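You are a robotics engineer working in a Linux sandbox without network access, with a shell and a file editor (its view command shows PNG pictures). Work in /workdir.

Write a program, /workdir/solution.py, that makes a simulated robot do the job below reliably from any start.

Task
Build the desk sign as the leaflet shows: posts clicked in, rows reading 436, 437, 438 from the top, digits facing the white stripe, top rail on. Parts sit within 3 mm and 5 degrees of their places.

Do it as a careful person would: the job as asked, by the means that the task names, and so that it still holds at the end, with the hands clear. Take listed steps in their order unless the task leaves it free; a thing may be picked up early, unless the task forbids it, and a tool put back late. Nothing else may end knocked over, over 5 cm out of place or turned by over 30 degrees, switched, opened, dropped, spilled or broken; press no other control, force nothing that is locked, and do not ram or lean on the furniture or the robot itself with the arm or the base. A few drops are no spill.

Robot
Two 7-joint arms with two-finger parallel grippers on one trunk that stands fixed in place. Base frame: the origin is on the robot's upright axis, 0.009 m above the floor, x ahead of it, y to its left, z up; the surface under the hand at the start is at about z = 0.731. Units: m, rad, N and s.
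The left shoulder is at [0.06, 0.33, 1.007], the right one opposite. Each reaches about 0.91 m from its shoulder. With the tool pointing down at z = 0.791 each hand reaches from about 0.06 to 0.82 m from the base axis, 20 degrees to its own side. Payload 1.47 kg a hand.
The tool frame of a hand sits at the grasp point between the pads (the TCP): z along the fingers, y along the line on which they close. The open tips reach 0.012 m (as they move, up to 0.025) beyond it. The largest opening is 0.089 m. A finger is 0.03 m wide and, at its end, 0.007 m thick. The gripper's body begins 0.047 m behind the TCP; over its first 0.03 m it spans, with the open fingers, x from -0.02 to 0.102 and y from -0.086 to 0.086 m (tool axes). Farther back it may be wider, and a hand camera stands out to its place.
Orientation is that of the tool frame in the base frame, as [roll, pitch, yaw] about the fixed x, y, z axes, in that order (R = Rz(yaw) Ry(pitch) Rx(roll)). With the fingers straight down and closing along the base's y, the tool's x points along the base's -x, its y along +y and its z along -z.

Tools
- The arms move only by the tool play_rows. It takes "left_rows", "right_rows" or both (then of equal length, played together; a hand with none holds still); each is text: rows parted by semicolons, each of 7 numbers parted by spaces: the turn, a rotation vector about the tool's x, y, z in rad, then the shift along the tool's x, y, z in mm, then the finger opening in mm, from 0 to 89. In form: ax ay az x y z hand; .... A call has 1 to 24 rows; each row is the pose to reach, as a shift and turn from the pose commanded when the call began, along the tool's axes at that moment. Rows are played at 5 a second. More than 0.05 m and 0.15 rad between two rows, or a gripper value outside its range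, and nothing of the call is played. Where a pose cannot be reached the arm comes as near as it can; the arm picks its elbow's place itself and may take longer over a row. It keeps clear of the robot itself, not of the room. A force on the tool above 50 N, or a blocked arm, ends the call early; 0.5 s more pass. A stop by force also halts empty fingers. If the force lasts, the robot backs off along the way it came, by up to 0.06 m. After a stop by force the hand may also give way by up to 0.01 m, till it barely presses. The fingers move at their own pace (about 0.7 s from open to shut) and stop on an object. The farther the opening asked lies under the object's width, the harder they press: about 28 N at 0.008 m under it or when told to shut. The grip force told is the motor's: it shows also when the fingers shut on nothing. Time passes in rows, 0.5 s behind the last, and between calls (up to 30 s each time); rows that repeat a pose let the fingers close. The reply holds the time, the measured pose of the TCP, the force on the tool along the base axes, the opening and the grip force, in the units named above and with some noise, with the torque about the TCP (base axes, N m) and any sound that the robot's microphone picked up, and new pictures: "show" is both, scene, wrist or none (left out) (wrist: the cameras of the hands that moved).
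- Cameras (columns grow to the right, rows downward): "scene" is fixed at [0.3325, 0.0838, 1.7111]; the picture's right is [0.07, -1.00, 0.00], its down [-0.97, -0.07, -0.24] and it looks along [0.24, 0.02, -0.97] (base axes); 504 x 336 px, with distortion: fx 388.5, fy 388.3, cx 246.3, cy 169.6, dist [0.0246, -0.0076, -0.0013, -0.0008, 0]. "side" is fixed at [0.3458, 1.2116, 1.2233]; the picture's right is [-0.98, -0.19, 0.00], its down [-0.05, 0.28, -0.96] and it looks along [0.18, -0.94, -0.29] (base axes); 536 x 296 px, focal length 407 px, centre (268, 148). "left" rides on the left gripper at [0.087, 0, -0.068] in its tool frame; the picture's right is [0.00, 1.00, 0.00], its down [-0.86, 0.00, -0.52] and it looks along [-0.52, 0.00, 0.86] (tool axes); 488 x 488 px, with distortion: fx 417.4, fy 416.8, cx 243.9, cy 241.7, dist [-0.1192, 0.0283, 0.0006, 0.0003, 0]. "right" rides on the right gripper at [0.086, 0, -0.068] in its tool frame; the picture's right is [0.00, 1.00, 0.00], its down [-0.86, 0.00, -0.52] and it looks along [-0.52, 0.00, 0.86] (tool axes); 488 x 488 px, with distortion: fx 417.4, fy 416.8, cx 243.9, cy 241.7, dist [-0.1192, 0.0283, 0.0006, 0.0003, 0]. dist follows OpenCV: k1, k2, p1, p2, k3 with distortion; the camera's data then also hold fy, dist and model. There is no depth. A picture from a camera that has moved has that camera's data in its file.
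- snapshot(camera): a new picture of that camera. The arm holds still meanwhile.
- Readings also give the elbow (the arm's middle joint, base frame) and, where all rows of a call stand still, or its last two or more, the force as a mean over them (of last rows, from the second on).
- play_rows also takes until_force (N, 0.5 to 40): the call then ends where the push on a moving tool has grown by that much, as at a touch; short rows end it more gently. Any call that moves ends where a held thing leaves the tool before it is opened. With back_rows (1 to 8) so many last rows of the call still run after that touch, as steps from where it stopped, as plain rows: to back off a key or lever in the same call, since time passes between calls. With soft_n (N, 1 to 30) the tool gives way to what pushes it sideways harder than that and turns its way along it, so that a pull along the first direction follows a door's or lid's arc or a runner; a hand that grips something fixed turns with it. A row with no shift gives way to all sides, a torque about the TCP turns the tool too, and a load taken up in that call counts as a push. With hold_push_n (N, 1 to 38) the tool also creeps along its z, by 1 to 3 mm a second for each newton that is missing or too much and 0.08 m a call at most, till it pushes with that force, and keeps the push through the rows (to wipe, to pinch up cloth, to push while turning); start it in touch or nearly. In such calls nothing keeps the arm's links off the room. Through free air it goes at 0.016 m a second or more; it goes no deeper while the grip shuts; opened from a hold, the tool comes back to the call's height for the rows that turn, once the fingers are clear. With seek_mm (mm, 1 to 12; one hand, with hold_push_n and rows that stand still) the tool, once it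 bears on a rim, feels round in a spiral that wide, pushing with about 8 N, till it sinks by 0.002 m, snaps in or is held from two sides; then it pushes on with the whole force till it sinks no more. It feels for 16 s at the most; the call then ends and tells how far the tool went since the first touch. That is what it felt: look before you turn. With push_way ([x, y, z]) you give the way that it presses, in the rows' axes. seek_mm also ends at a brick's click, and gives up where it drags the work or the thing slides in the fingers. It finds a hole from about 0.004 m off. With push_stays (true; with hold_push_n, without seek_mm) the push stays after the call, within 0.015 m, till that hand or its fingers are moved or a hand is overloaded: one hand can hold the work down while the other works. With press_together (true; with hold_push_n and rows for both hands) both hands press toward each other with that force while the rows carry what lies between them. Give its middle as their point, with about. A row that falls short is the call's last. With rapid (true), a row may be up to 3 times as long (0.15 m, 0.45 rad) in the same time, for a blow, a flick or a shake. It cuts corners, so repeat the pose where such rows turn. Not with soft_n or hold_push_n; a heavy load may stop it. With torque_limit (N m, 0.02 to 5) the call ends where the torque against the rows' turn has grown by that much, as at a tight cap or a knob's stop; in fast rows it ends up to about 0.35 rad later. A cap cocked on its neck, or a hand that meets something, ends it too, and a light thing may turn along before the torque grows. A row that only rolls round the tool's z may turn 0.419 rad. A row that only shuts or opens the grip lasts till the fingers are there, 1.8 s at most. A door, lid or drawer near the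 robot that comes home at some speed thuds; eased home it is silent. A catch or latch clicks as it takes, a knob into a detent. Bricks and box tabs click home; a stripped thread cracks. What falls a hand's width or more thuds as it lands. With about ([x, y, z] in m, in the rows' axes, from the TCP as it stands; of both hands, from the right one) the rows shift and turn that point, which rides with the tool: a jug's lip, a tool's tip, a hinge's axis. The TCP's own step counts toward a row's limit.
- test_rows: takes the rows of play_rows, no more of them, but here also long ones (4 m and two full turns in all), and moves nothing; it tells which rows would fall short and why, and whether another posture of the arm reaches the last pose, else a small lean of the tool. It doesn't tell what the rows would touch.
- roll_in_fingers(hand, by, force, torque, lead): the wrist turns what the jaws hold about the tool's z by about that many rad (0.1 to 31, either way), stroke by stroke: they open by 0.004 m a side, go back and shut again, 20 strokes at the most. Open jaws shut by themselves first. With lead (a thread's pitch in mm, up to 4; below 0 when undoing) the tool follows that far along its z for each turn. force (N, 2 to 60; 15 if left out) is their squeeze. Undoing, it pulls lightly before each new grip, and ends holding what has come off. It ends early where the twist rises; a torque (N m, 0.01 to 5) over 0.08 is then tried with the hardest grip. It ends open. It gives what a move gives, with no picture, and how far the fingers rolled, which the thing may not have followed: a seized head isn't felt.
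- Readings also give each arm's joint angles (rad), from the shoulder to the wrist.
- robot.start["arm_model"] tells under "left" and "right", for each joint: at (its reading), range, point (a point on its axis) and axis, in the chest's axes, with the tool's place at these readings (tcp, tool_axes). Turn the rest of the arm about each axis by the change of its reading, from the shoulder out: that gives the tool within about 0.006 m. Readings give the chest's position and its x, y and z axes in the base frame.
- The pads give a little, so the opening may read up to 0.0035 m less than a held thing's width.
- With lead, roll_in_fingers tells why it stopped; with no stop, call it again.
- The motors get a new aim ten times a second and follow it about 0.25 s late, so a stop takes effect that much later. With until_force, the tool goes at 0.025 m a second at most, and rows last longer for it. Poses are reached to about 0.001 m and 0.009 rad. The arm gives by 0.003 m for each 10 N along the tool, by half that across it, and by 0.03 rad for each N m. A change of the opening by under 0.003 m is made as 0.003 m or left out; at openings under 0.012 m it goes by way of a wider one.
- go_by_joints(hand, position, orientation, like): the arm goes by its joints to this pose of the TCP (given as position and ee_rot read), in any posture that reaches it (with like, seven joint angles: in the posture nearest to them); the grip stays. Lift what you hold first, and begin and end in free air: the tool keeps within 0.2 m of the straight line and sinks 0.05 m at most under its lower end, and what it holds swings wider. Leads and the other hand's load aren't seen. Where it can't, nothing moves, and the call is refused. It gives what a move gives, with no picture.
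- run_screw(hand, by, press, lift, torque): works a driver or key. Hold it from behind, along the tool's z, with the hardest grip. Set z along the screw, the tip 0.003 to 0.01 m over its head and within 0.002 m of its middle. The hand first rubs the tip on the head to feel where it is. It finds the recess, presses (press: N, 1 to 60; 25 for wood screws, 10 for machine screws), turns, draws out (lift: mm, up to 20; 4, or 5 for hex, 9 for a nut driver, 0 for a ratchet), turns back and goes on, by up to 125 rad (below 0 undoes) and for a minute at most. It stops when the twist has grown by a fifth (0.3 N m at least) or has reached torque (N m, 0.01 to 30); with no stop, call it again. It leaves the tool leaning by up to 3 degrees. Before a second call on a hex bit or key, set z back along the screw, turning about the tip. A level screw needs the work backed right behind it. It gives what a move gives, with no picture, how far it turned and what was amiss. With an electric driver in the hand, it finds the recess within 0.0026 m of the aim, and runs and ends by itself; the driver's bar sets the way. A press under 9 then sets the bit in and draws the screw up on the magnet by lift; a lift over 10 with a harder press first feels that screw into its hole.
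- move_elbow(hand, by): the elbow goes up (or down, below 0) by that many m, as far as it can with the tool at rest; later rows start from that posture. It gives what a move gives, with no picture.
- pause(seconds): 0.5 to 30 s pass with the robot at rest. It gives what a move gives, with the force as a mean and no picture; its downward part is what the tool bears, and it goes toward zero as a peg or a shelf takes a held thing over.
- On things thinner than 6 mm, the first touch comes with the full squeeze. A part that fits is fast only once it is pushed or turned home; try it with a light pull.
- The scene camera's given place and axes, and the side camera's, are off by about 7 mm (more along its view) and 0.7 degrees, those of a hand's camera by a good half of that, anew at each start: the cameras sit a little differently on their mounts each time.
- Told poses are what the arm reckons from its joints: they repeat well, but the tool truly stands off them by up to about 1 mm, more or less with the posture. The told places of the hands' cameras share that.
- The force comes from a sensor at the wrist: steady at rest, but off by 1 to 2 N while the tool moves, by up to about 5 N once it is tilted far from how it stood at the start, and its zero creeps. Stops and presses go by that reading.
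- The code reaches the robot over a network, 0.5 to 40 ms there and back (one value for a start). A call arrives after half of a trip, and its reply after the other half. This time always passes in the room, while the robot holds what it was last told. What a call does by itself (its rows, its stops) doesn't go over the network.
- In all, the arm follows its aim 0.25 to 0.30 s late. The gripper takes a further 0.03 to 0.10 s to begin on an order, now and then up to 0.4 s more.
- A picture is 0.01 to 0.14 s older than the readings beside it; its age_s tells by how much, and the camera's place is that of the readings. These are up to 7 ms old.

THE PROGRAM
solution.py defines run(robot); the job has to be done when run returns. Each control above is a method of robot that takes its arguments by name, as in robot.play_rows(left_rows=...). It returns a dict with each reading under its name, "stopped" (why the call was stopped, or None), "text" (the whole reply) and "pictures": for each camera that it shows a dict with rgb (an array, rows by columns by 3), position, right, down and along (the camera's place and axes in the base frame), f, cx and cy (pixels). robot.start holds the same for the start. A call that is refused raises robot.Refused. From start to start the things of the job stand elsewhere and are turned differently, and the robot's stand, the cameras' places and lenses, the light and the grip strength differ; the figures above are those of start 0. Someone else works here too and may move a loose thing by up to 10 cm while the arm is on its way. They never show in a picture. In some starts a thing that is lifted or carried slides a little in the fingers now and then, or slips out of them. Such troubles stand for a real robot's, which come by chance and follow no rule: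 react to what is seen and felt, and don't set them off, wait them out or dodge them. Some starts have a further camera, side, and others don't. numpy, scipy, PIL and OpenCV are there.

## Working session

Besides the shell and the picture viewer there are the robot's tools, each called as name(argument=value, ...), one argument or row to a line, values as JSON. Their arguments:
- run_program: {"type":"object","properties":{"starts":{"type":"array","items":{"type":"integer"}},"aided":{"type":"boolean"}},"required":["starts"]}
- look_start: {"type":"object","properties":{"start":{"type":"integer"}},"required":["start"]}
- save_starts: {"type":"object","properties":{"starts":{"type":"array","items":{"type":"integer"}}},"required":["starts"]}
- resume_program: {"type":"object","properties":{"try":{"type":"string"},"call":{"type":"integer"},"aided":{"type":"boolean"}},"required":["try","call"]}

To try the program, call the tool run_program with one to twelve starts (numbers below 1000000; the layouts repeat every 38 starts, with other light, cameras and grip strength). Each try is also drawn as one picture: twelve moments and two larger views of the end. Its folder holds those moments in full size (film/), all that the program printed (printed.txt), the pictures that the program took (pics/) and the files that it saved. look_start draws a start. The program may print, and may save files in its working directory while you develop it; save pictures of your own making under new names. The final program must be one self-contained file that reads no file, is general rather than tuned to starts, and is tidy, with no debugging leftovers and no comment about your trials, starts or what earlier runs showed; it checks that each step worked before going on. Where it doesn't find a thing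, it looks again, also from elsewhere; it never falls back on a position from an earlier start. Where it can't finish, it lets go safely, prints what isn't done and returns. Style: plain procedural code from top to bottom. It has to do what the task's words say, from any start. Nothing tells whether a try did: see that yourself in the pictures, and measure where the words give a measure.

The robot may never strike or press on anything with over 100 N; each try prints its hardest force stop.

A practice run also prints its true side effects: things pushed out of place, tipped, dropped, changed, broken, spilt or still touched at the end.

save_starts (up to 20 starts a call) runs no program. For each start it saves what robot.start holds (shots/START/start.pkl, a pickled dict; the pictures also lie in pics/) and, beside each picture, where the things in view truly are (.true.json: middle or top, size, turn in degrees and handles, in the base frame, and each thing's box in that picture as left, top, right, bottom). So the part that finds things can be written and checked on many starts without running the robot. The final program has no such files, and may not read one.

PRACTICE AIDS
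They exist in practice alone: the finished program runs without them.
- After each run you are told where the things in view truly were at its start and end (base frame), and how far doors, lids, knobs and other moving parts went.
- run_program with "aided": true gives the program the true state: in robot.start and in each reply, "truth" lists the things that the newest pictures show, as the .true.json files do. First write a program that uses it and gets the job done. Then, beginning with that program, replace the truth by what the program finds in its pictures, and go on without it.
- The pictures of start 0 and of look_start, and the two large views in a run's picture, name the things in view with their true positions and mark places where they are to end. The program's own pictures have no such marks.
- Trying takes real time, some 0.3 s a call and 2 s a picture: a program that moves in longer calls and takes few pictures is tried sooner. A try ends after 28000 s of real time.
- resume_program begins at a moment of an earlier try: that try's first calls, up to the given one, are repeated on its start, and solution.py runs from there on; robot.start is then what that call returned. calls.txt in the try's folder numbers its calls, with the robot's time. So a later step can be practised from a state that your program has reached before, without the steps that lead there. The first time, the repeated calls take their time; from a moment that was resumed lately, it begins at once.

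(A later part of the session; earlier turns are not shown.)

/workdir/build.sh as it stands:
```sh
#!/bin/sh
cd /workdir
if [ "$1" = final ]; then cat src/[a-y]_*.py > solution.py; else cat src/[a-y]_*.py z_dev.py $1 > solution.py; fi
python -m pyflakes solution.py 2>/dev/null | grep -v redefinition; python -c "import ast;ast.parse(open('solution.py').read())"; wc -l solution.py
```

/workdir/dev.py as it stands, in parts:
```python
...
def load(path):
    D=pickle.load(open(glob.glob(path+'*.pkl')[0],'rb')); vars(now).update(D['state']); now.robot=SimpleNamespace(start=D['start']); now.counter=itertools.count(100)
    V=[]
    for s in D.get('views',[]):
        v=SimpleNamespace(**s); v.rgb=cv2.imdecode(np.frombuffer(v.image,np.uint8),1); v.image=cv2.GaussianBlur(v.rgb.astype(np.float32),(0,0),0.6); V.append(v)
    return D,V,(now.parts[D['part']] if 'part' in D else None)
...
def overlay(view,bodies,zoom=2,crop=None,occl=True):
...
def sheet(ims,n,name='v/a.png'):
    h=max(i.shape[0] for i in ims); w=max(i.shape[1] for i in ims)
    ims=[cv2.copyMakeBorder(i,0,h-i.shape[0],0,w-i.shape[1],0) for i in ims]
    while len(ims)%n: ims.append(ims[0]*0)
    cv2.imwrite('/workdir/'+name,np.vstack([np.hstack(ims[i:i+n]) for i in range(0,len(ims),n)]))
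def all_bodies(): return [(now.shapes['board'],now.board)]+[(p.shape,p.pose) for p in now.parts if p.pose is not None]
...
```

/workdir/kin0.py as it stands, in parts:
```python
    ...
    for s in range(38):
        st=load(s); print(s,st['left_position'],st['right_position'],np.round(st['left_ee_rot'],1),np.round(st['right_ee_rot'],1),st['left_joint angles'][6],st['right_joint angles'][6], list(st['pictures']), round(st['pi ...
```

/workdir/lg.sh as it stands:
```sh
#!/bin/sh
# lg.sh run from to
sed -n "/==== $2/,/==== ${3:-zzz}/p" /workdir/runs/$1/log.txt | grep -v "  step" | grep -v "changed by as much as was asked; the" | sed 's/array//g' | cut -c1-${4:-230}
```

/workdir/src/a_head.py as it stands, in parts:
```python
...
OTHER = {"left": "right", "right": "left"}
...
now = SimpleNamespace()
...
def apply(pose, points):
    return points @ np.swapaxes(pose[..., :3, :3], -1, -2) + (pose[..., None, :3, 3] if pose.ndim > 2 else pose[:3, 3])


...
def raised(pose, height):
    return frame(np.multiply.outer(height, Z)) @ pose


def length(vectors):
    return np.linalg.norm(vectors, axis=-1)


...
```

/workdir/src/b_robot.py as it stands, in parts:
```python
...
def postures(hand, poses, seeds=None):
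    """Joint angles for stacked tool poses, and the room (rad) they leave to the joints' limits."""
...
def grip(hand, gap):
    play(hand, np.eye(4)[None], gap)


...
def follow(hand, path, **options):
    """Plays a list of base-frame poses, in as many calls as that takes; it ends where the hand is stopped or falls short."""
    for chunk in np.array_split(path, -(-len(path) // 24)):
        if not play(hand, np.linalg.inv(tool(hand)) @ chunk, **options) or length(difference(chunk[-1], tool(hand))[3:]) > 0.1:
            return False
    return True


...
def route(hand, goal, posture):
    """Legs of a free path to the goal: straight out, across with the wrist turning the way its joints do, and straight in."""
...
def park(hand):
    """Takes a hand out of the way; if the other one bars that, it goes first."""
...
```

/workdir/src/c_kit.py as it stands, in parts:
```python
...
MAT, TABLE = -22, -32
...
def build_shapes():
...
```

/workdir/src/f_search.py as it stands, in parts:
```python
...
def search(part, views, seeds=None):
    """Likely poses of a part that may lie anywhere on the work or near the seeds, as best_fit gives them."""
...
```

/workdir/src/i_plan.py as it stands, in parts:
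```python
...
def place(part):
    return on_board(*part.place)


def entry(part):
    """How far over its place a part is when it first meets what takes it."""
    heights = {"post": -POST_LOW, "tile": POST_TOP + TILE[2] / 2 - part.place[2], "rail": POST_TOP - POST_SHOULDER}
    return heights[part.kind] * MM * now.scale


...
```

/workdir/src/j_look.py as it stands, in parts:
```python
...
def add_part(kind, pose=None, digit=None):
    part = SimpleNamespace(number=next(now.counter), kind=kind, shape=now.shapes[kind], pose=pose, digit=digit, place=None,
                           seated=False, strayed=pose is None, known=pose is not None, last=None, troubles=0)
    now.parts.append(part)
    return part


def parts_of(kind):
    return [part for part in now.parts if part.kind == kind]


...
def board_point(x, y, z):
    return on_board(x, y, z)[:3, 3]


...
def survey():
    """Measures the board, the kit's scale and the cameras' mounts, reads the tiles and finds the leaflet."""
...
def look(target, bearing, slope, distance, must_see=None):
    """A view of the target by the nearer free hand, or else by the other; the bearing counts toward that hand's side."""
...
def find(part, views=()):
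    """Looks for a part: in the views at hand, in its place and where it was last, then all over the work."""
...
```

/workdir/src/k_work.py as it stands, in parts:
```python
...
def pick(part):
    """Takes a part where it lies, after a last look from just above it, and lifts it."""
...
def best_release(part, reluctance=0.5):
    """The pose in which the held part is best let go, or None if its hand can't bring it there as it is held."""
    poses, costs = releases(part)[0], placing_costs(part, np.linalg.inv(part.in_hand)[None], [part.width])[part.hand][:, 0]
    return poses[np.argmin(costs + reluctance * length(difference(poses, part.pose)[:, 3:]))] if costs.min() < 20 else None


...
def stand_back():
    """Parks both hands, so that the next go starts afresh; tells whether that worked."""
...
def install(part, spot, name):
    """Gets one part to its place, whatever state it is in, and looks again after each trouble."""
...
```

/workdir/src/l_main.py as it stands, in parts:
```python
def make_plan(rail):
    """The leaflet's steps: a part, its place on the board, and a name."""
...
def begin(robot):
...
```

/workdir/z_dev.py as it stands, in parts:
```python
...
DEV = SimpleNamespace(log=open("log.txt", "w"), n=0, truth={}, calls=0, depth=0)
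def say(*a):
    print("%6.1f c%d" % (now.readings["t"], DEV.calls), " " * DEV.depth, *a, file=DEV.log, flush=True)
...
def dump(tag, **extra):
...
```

View /workdir/v/a.png

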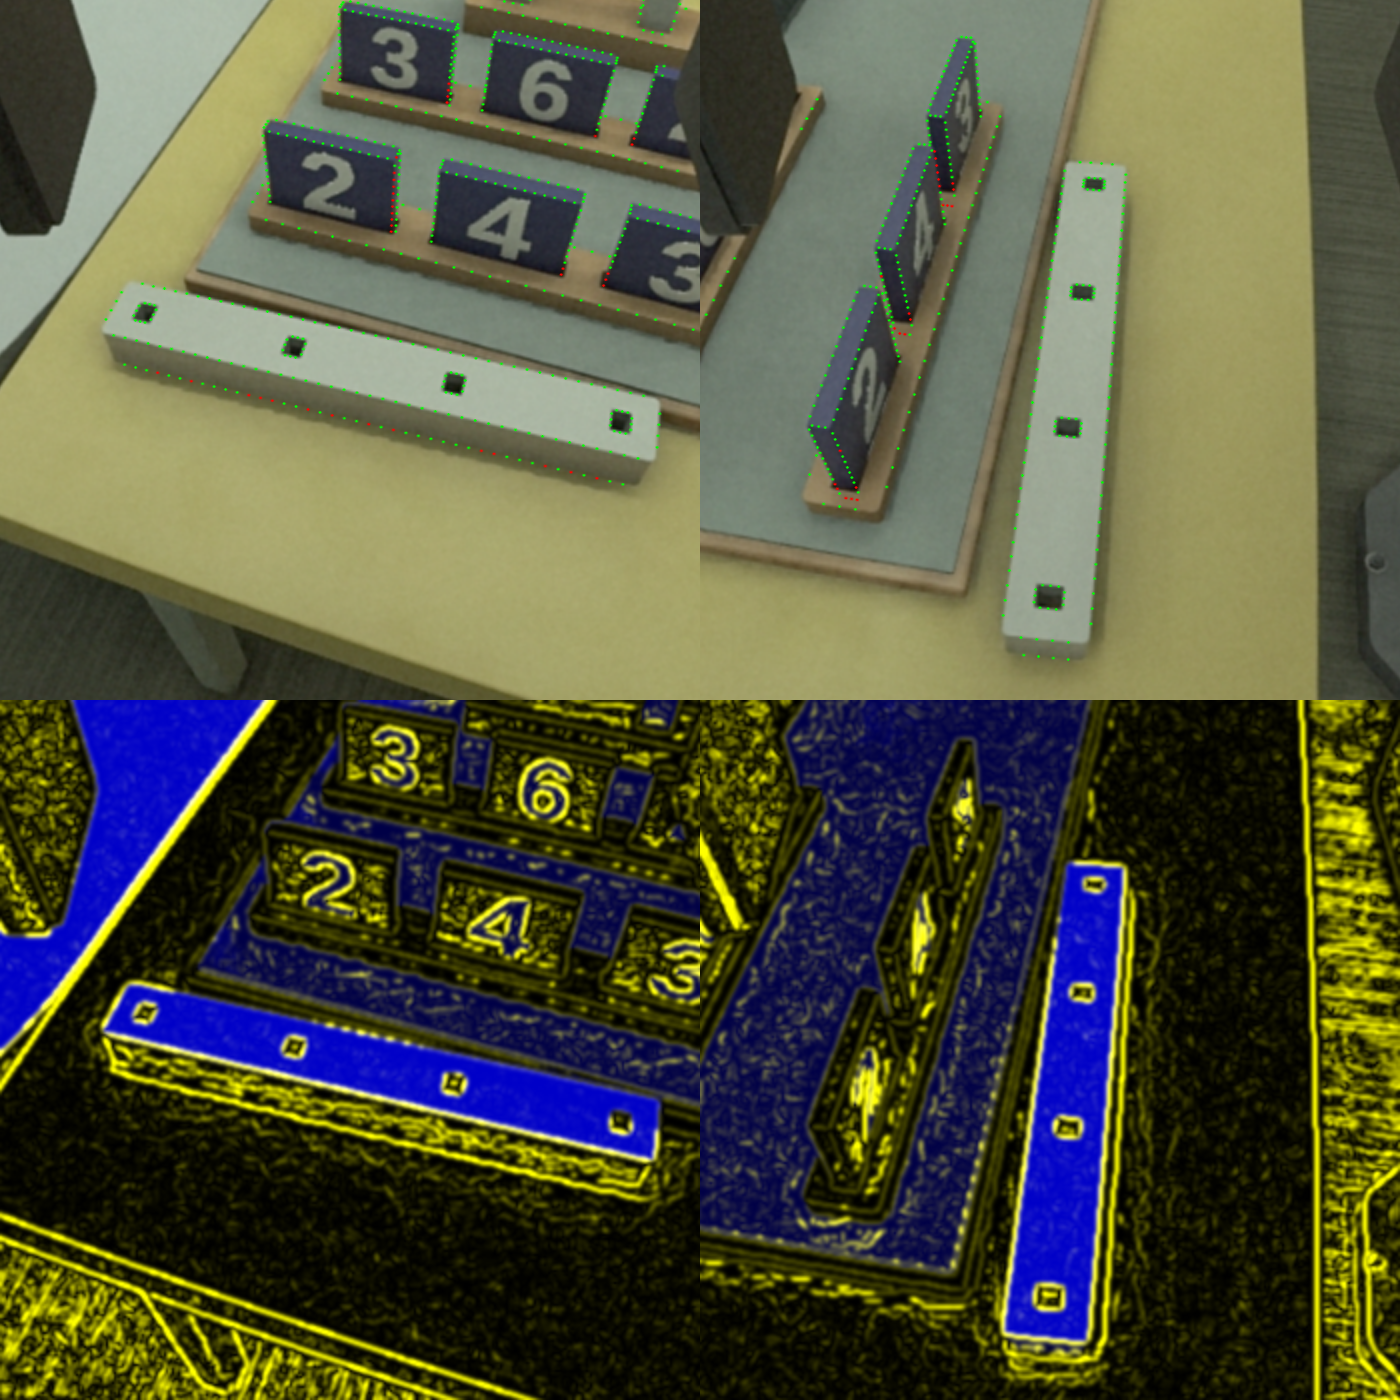

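```bash
cd /workdir && ./lg.sh 017_start3 "post 2" zzz 210 | head -16; ./lg.sh 017_start5 "post 1" zzz 210 | head -32; python - <<'E'
exec(open('dev.py').read())
ims=[]
for n in ('017_start3/d004','017_start5/d012'):
    D,V,part=load('runs/'+n)
    ims+=[overlay(v,all_bodies(),2,(70,70,420,420)) for v in V[:2]]
sheet(ims,2)
E
```

```text
 147.8 c45  >install ==== post 2
 147.8 c45    <rank_grasps [(1.3, 'left', ([ 0.,  0., 87.]), [0.0, -0.0, -1.0], [0.0, -1.0, 0.0])] cpu 0.4
 167.1 c50    !bring it is not where it was
 171.2 c51   >find post
 178.0 c55    >search d004
 178.0 c55    <search [(-29, 0.41, ([  11.,  333.,  -31., -113.,  -26.,  113.])), (-29, 0.42, ([-110.,  333.,  -31.,   21.,   88.,   20.])), (-32, 0.54, ([  19.,  334.,  -36., -119.,  -15.,  120.]))] cpu 3.3
 214.2 c67    >search d005
 214.2 c67    <search [(8, 0.46, ([ -59.,  331.,  -24.,  126.,   -1., -128.])), (7, 0.45, ([ -59.,  331.,  -24.,  126.,   -3., -127.])), (-7, 0.26, ([ -71., -334.,  -25.,   71.,   68.,   71.]))] cpu 7.4
 238.8 c73    >search d006
 238.8 c73    <search [(-16, 0.41, ([ -68.,  334.,  -29.,  110.,  -30., -110.])), (-38, 0.32, ([-178.,  335.,  -30.,  -18.,   89.,  -18.])), (-39, 0.34, ([ -79.,  333.,  -29.,  116.,  -25., -114.]))] cpu 2.4
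 267.5 c84    >search d007
 267.5 c84    <search [(20, 0.57, ([  -6., -326.,  -13.,   -8.,   87.,   -8.])), (13, 0.49, ([  -7., -325.,  -11.,   -6.,   85.,   -4.])), (3, 0.39, ([ 119., -327.,  -13.,  123.,  -15., -115.]))] cpu 6.8
 289.0 c89    >search d008
 289.0 c89    <search [(-28, 0.37, ([ -80., -336.,  -30.,   25.,   87.,   25.])), (-35, 0.39, ([  49., -334.,  -31., -110.,  -32.,  110.])), (-51, 0.25, ([ -79., -336.,  -33.,   71.,   69.,   70.]))] cpu 2.3
 298.7 c93    >search d009
 298.7 c93    <search [(-28, 0.46, ([ 102., -332.,  -31., -116.,  -23.,  115.])), (-45, 0.44, ([  46., -332.,  -33.,   15.,   90.,   14.])), (-51, 0.61, ([ 152., -332.,  -31., -120.,  -23.,  109.]))] cpu 2.5
 191.7 c76  >install ==== post 1
 191.7 c76    <rank_grasps [(1.6, 'left', ([ -4.,   0., 122.]), [0.26, 0.0, -0.97], [0.97, 0.0, 0.26])] cpu 0.4
 207.5 c80    >close_in left look [80.8] [ 18.  220.6  -7.4  -0.1  -0.1   0.6] est-true [ 0.4  0.2 -0.1] tilt 0
 212.1 c82     <slide_to True left [ 0.2 -0.5 -0.7 -5.5  7.  -0.1] F [ 0.3 -0.8  0.4] cpu 0.0
 213.0 c83    <close_in width 13.7 of 13.7 cpu 0.0
 216.7 c85    reply ['stopped in row 5 (left hand): the held thing left the tool; the commanded pose is now the measured one'] [ 0.5 -0.9  0.5] [-0.2 -0.1  0. ]
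 216.7 c85    !bring it slipped out of the fingers
 223.0 c87   >find post
 251.1 c95    <seen_in_place d008 False False [42.]  cpu 0.5
 260.7 c99    >search d009
 260.7 c99    <search [(-11, 0.4, ([-116.,  -48.,    6.,  -80.,   60.,   57.])), (-11, 0.34, ([-118.,   55.,    0.,   85.,   34.,  -34.])), (-21, 0.24, ([-121.,   58.,    2.,   90.,   11.,   -6.]))] cpu 4.5
 286.4 c109    >search d010
 286.4 c109    <search [(-11, 0.21, ([-148.,  334.,  -26.,   72.,   67.,   73.])), (-11, 0.21, ([-147.,  334.,  -25.,   70.,   68.,   70.])), (-13, 0.35, ([-132.,  331.,  -24.,   -3.,   92.,   -0.]))] cpu 7.7
 317.3 c119    >search d011
 317.3 c119    <search [(34, 0.8, ([ -13., -329.,  -23.,   -7.,   90.,   -8.])), (27, 0.79, ([ 103., -328.,  -20.,  125.,   -9., -119.])), (23, 0.78, ([ 107., -331.,  -26.,  122.,  -11., -122.]))] cpu 7.9
 339.6 c124    >search d012
 339.6 c124    <search [(-32, 0.33, ([  91., -333.,  -29., -113.,  -27.,  115.])), (-33, 0.32, ([ -32., -333.,  -29.,   22.,   88.,   19.])), (-34, 0.32, ([ -40., -333.,  -29.,   21.,   88.,   19.]))] cpu 2.8
 349.8 c128    >search d013
 349.8 c128    <search [(-25, 0.4, ([ -39., -333.,  -30.,   21.,   88.,   19.])), (-42, 0.37, ([ 117., -332.,  -31., -117.,  -22.,  117.])), (-48, 0.35, ([  81., -332.,  -33., -118.,  -20.,  118.]))] cpu 2.6
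 391.9 c143    >search d014
 391.9 c143    <search [(-1, 0.48, ([-12., 333., -26., -23.,  88., -21.])), (-7, 0.29, ([106., 335., -26.,  65., -71., -64.])), (-12, 0.26, ([ -7., 334., -27.,  67.,  69.,  70.]))] cpu 7.3
 391.9 c143    !find it is not to be seen
 403.1 c144   >find post
 431.0 c152    <seen_in_place d015 False False [41.7]  cpu 0.4
 440.1 c156    >search d016
 440.1 c156    <search [(-14, 0.32, ([-117.,   52.,    0.,   85.,   34.,  -34.])), (-20, 0.25, ([-114.,  -49.,   -1.,   -4., -120., -121.])), (-23, 0.27, ([-117.,   54.,    1.,   86.,  -31.,   31.]))] cpu 4.0
 465.3 c166    >search d017
 465.3 c166    <search [(-9, 0.43, ([-152.,  333.,  -28.,   -0.,   90.,   -0.])), (-17, 0.29, ([-153., -333.,  -27.,   73.,   62.,   78.])), (-24, 0.35, ([-151.,  331.,  -25.,    0.,   93.,    2.]))] cpu 8.2
 497.7 c176    >search d018
 497.7 c176    <search [(33, 0.8, ([ 106., -330.,  -24.,  122.,  -10., -123.])), (29, 0.79, ([ 107., -330.,  -25.,  122.,  -10., -123.])), (-12, 0.35, ([ -13., -331.,  -27.,   58.,   73.,   61.]))] cpu 7.8
 519.3 c181    >search d019
 519.3 c181    <search [(-32, 0.34, ([  97., -333.,  -29., -113.,  -27.,  114.])), (-33, 0.33, ([ -23., -333.,  -29.,   21.,   88.,   19.])), (-54, 0.29, ([ -17., -334.,  -32.,   92.,   48.,   94.]))] cpu 2.7
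```

View /workdir/v/a.png

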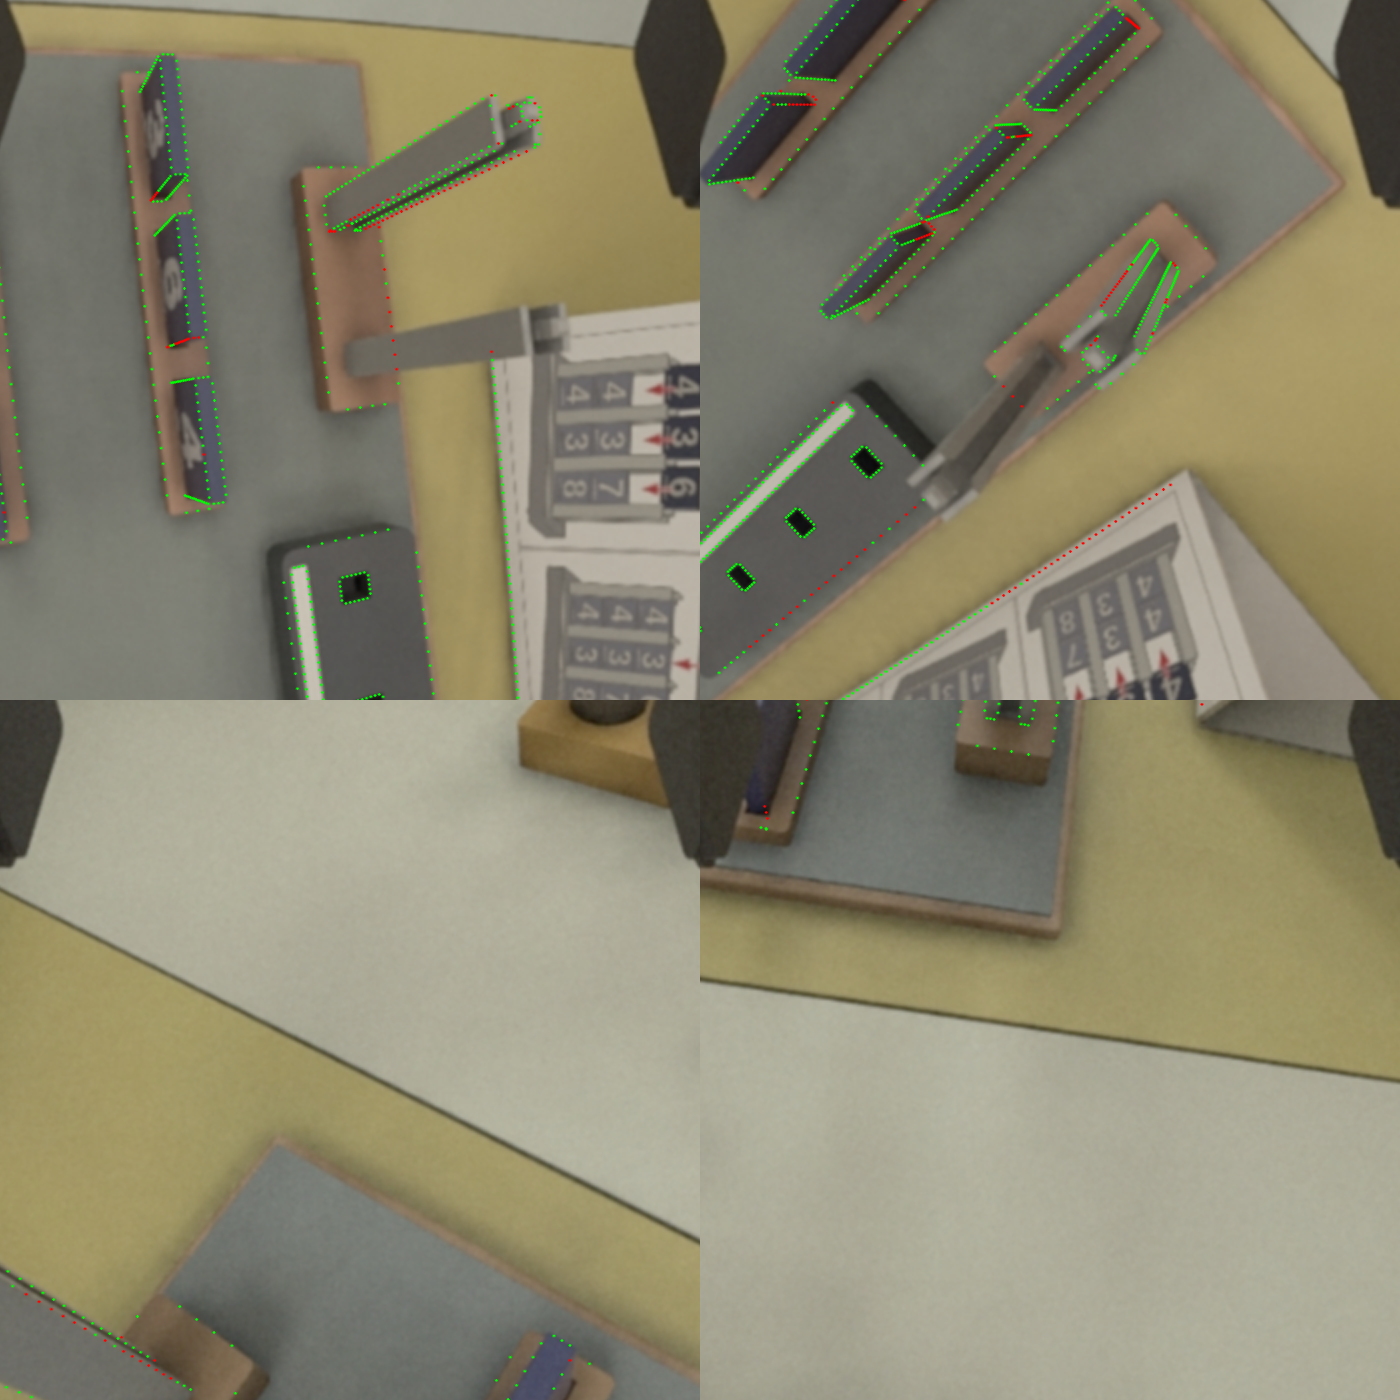

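```bash
cd /workdir && python - <<'E'
exec(open('dev.py').read())
ims=[]
for n in ('017_start5/d008','017_start5/d009'):
    D,V,part=load('runs/'+n)
    print([ (t['name'],t['centre'],t['tilt']) for t in D['truth'].values() if 'post' in t['name']])
    ims+=[overlay(v,all_bodies(),2,(60,60,430,430)) for v in V[:2]]
print(list(D['truth'].values())[0])
sheet(ims,2)
E
```

```text
[('grooved post', [0.725, 0.121, 0.811], 37), ('grooved post', [0.721, 0.071, 0.831], 0), ('grooved post', [0.732, -0.116, 0.824], 0), ('grooved post', [0.73, -0.174, 0.824], 0)]
[('grooved post', [0.725, 0.121, 0.811], 37), ('grooved post', [0.721, 0.071, 0.831], 0), ('grooved post', [0.732, -0.116, 0.824], 0), ('grooved post', [0.73, -0.174, 0.824], 0)]
{'name': 'number four tile', 'centre': [0.602, 0.247, 0.772], 'size': [0.043, 0.006, 0.039], 'yaw': -92.0, 'tilt': 0, 'foot_top_z': [0.753, 0.792]}
```

View /workdir/v/a.png

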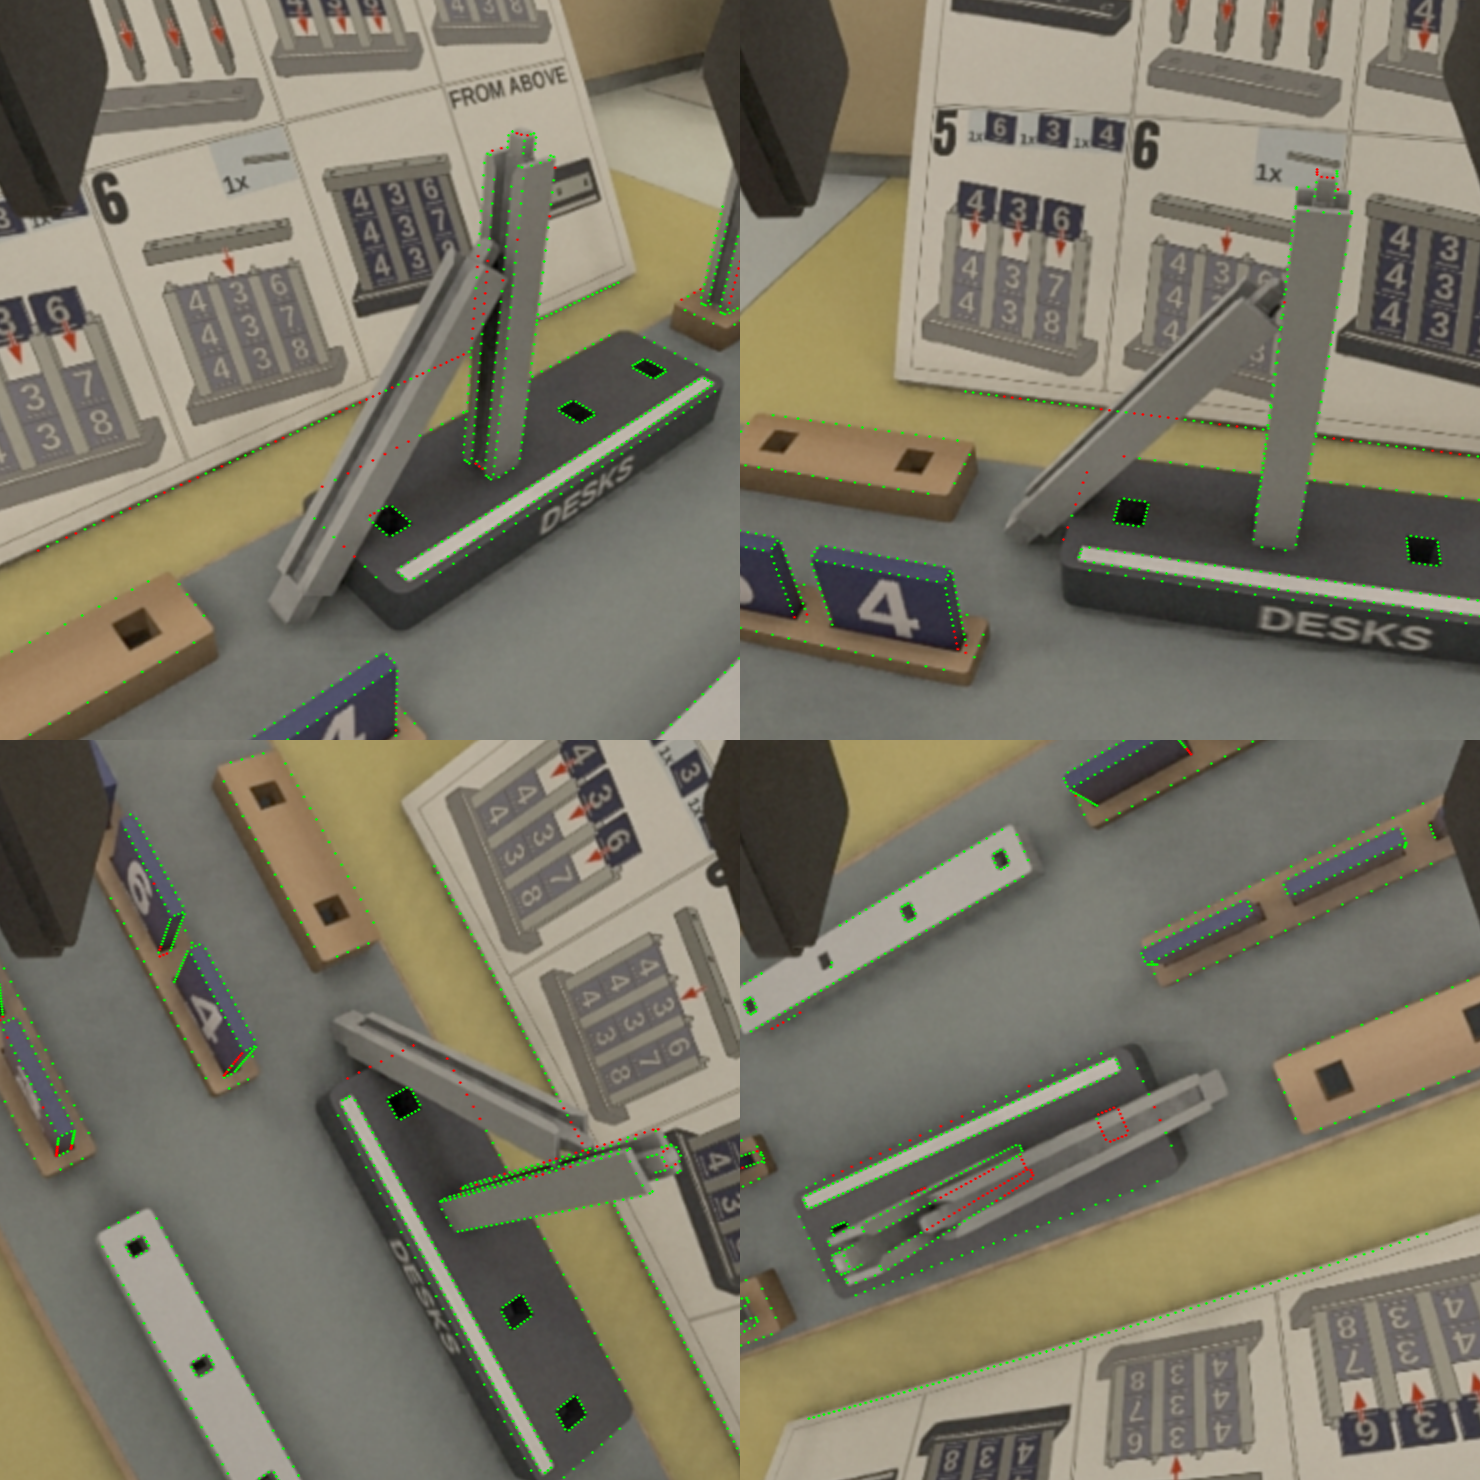

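```bash
cd /workdir && cat > bench_search.py <<'E'
exec(open('dev.py').read())
import re
def word(part): return part.kind if part.kind!='tile' else dict(zip("2345678","two three four five six seven eight".split()))[part.digit]+' tile'
def true_centre(D,part):
    known=[apply(p.pose,p.shape.middle) for p in now.parts if p.pose is not None and p is not part]
    T=[t for t in D['truth'].values() if word(part) in t['name'] and min(length(np.array(known)-t['centre']))>0.008]
    return T[0] if T else None
def album(run):
    D,V,_=load(run+'/d001')
    if 'remember' in globals():
        if not hasattr(now,'tray'): now.tray=now.board
        remember(V); return now.album
if __name__=='__main__':
  pat=sys.argv[1]; kinds=sys.argv[2].split(','); mode=sys.argv[3]; ok=n=0
  for run in sorted(glob.glob('runs/'+pat)):
    A=None; seen={}
    for f in sorted(glob.glob(run+'/d*_search.pkl')):
        D,V,part=load(f[:-4]); T=true_centre(D,part)
        if T is None or part.kind not in kinds or (D['seeds'] is None)!=(mode=='far'): continue
        if D['seeds'] is not None and length(apply(D['seeds'][0],part.shape.middle)-T['centre'])>0.04: continue
        key=tuple(T['centre']); seen[key]=seen.get(key,0)+1
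        if seen[key]>3: continue
        A=A or album(run); D,V,part=load(f[:-4]); now.album=A if part.last is not None else []
        build_shapes()
        for p in now.parts: p.shape=now.shapes[p.kind]
        t=time.time(); r=search(part,V,D['seeds']); t=time.time()-t
        e=[length(apply(p,part.shape.middle)-T['centre'])*1000 for m,s,p in r]
        tilt=np.degrees(np.arccos(abs(r[0][2][2,2])))
        wrong=[(round(m),round(float(s),2)) for (m,s,p),x in zip(r,e) if x>15][:1]
        n+=1; ok+=e[0]<5
        print(f[5:-11],part.kind,len(V),'err %.1f merit %.0f share %.2f tilt %.0f/%d'%(e[0],r[0][0],r[0][1],tilt,T['tilt']),'wrong',wrong,'%.0fs'%t,'' if e[0]<5 else '<<<<<',flush=True)
  print(ok,n)
E
export OMP_NUM_THREADS=1; (python bench_search.py '01[2-7]*' post,tile far > /tmp/a.txt 2>&1 &  python bench_search.py '01[2-7]*' post,tile near > /tmp/b.txt 2>&1; wait); cat /tmp/a.txt /tmp/b.txt
```

```text
016_start0/d030 tile 2 err 11.7 merit 23 share 0.68 tilt 6/10 wrong [(14, 0.58)] 4s <<<<<
016_start0/d032 tile 4 err 161.3 merit -14 share 0.77 tilt 89/10 wrong [(-14, 0.77)] 7s <<<<<
016_start0/d034 tile 4 err 2.2 merit 12 share 0.87 tilt 4/10 wrong [] 8s 
016_start8/d039 tile 2 err 5.8 merit 26 share 0.67 tilt 56/103 wrong [] 3s <<<<<
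017_start0/d004 post 2 err 1.0 merit 77 share 0.81 tilt 85/85 wrong [] 4s 
017_start0/d034 tile 2 err 1.1 merit 32 share 0.82 tilt 4/0 wrong [] 4s 
017_start11/d034 tile 2 err 1.2 merit 34 share 0.86 tilt 3/0 wrong [(14, 0.56)] 4s 
017_start3/d004 post 2 err 197.6 merit -29 share 0.41 tilt 90/0 wrong [(-29, 0.41)] 4s <<<<<
017_start3/d005 post 4 err 226.0 merit 8 share 0.46 tilt 89/0 wrong [(8, 0.46)] 8s <<<<<
017_start3/d007 post 4 err 495.7 merit 20 share 0.57 tilt 88/0 wrong [(20, 0.57)] 7s <<<<<
017_start5/d009 post 2 err 140.4 merit -11 share 0.40 tilt 86/37 wrong [(-11, 0.4)] 4s <<<<<
017_start5/d010 post 4 err 282.7 merit -11 share 0.21 tilt 90/37 wrong [(-11, 0.21)] 6s <<<<<
017_start5/d011 post 4 err 410.2 merit 34 share 0.80 tilt 90/37 wrong [(34, 0.8)] 7s <<<<<
4 13
016_start0/d031 tile 2 err 15.7 merit -1 share 0.33 tilt 73/10 wrong [(-1, 0.33)] 3s <<<<<
016_start0/d033 tile 2 err 9.2 merit 4 share 0.43 tilt 37/10 wrong [] 3s <<<<<
016_start0/d035 tile 2 err 12.5 merit -2 share 0.32 tilt 71/10 wrong [(-4, 0.29)] 3s <<<<<
016_start8/d040 tile 2 err 0.9 merit 47 share 0.93 tilt 74/103 wrong [] 2s 
017_start0/d005 post 2 err 0.8 merit 26 share 0.51 tilt 85/85 wrong [(-23, 0.82)] 3s 
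017_start0/d006 post 2 err 4.2 merit 33 share 0.69 tilt 85/85 wrong [] 3s 
017_start0/d035 tile 2 err 0.9 merit 34 share 0.81 tilt 1/0 wrong [] 2s 
017_start11/d035 tile 2 err 0.6 merit 34 share 0.92 tilt 0/0 wrong [] 2s 
5 8
```

```bash
cd /workdir && cat > z_drop.py <<'E'

def word(part): return part.kind if part.kind != 'tile' else dict(zip("2345678", "two three four five six seven eight".split()))[part.digit] + ' tile'
def drop(part, spot, rnd, gone):
    part.place = spot
    pick(part)
    hand = part.hand; park(OTHER[hand])
    release = best_release(part)
    goal = raised(release, place(part)[2, 3] + entry(part) + 0.028 - release[2, 3]) @ np.linalg.inv(part.in_hand)
    rows = np.concatenate(route(hand, goal, postures(hand, goal[None])[0][0]))
    follow(hand, rows[:max(1, int(len(rows) * rnd.uniform(0.15, 1)))])
    now.held = None; part.last, part.pose, part.strayed = apply(part.pose, part.shape.middle), None, True
    grip(hand, part.width + 0.004); now.robot.pause(seconds=1.5); park(hand)
    below = np.append(part.last[:2], board_point(0, 0, MAT)[2])
    views, truth = [], {}
    for sight in [(below, 0, 25, 0.36), (below, 85, 20, 0.36)]:
        views.append(look(*sight)); truth.update(DEV.truth)
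    known = np.array([apply(p.pose, p.shape.middle) for p in now.parts if p.pose is not None] + gone)
    T = [t for t in truth.values() if word(part) in t['name'] and min(length(known - t['centre'])) > 0.008]
    if T:
        c = np.array(T[0]['centre']); gone.append(c)
        for b in (-10, 75): views.append(look(c, b, 35, 0.2 if part.kind == "tile" else 0.24, c + rnd.normal(size=(30, 3)) * [0.01, 0.01, 0.001]))
    say("DROP", part.kind, dump("drop", views=views, part=now.parts.index(part), T=T), T)
def run(robot):
    begin(robot)
    rnd = np.random.default_rng(int(robot.start["left_position"][0] * 1e5))
    views = survey(); rail = add_part("rail"); plan = make_plan(rail); find(rail, views)
    gone, count = [], dict(post=0, tile=0, rail=0)
    lost = rnd.choice(4, rnd.integers(1, 3), replace=False)
    for k, (part, spot, name) in enumerate(plan):
        try:
            if part.kind == "post": want = k not in lost
            elif part.kind == "tile":
                want = sum(p.seated and abs(p.place[1] - spot[1]) < 30 for p in parts_of("post")) == 2 and (k < 7 or plan[k - 3][0].seated) and k < 10 and rnd.random() < 0.7
            else: want = False
            if want: install(part, spot, name)
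            elif count[part.kind] < 3 and (part.kind != "tile" or k > 6):
                count[part.kind] += 1; drop(part, spot, rnd, gone)
        except Exception as e:
            say("EXC", name, repr(e)); now.held = None; stand_back()
E
./build.sh z_drop.py
```

```text
1813 solution.py
```

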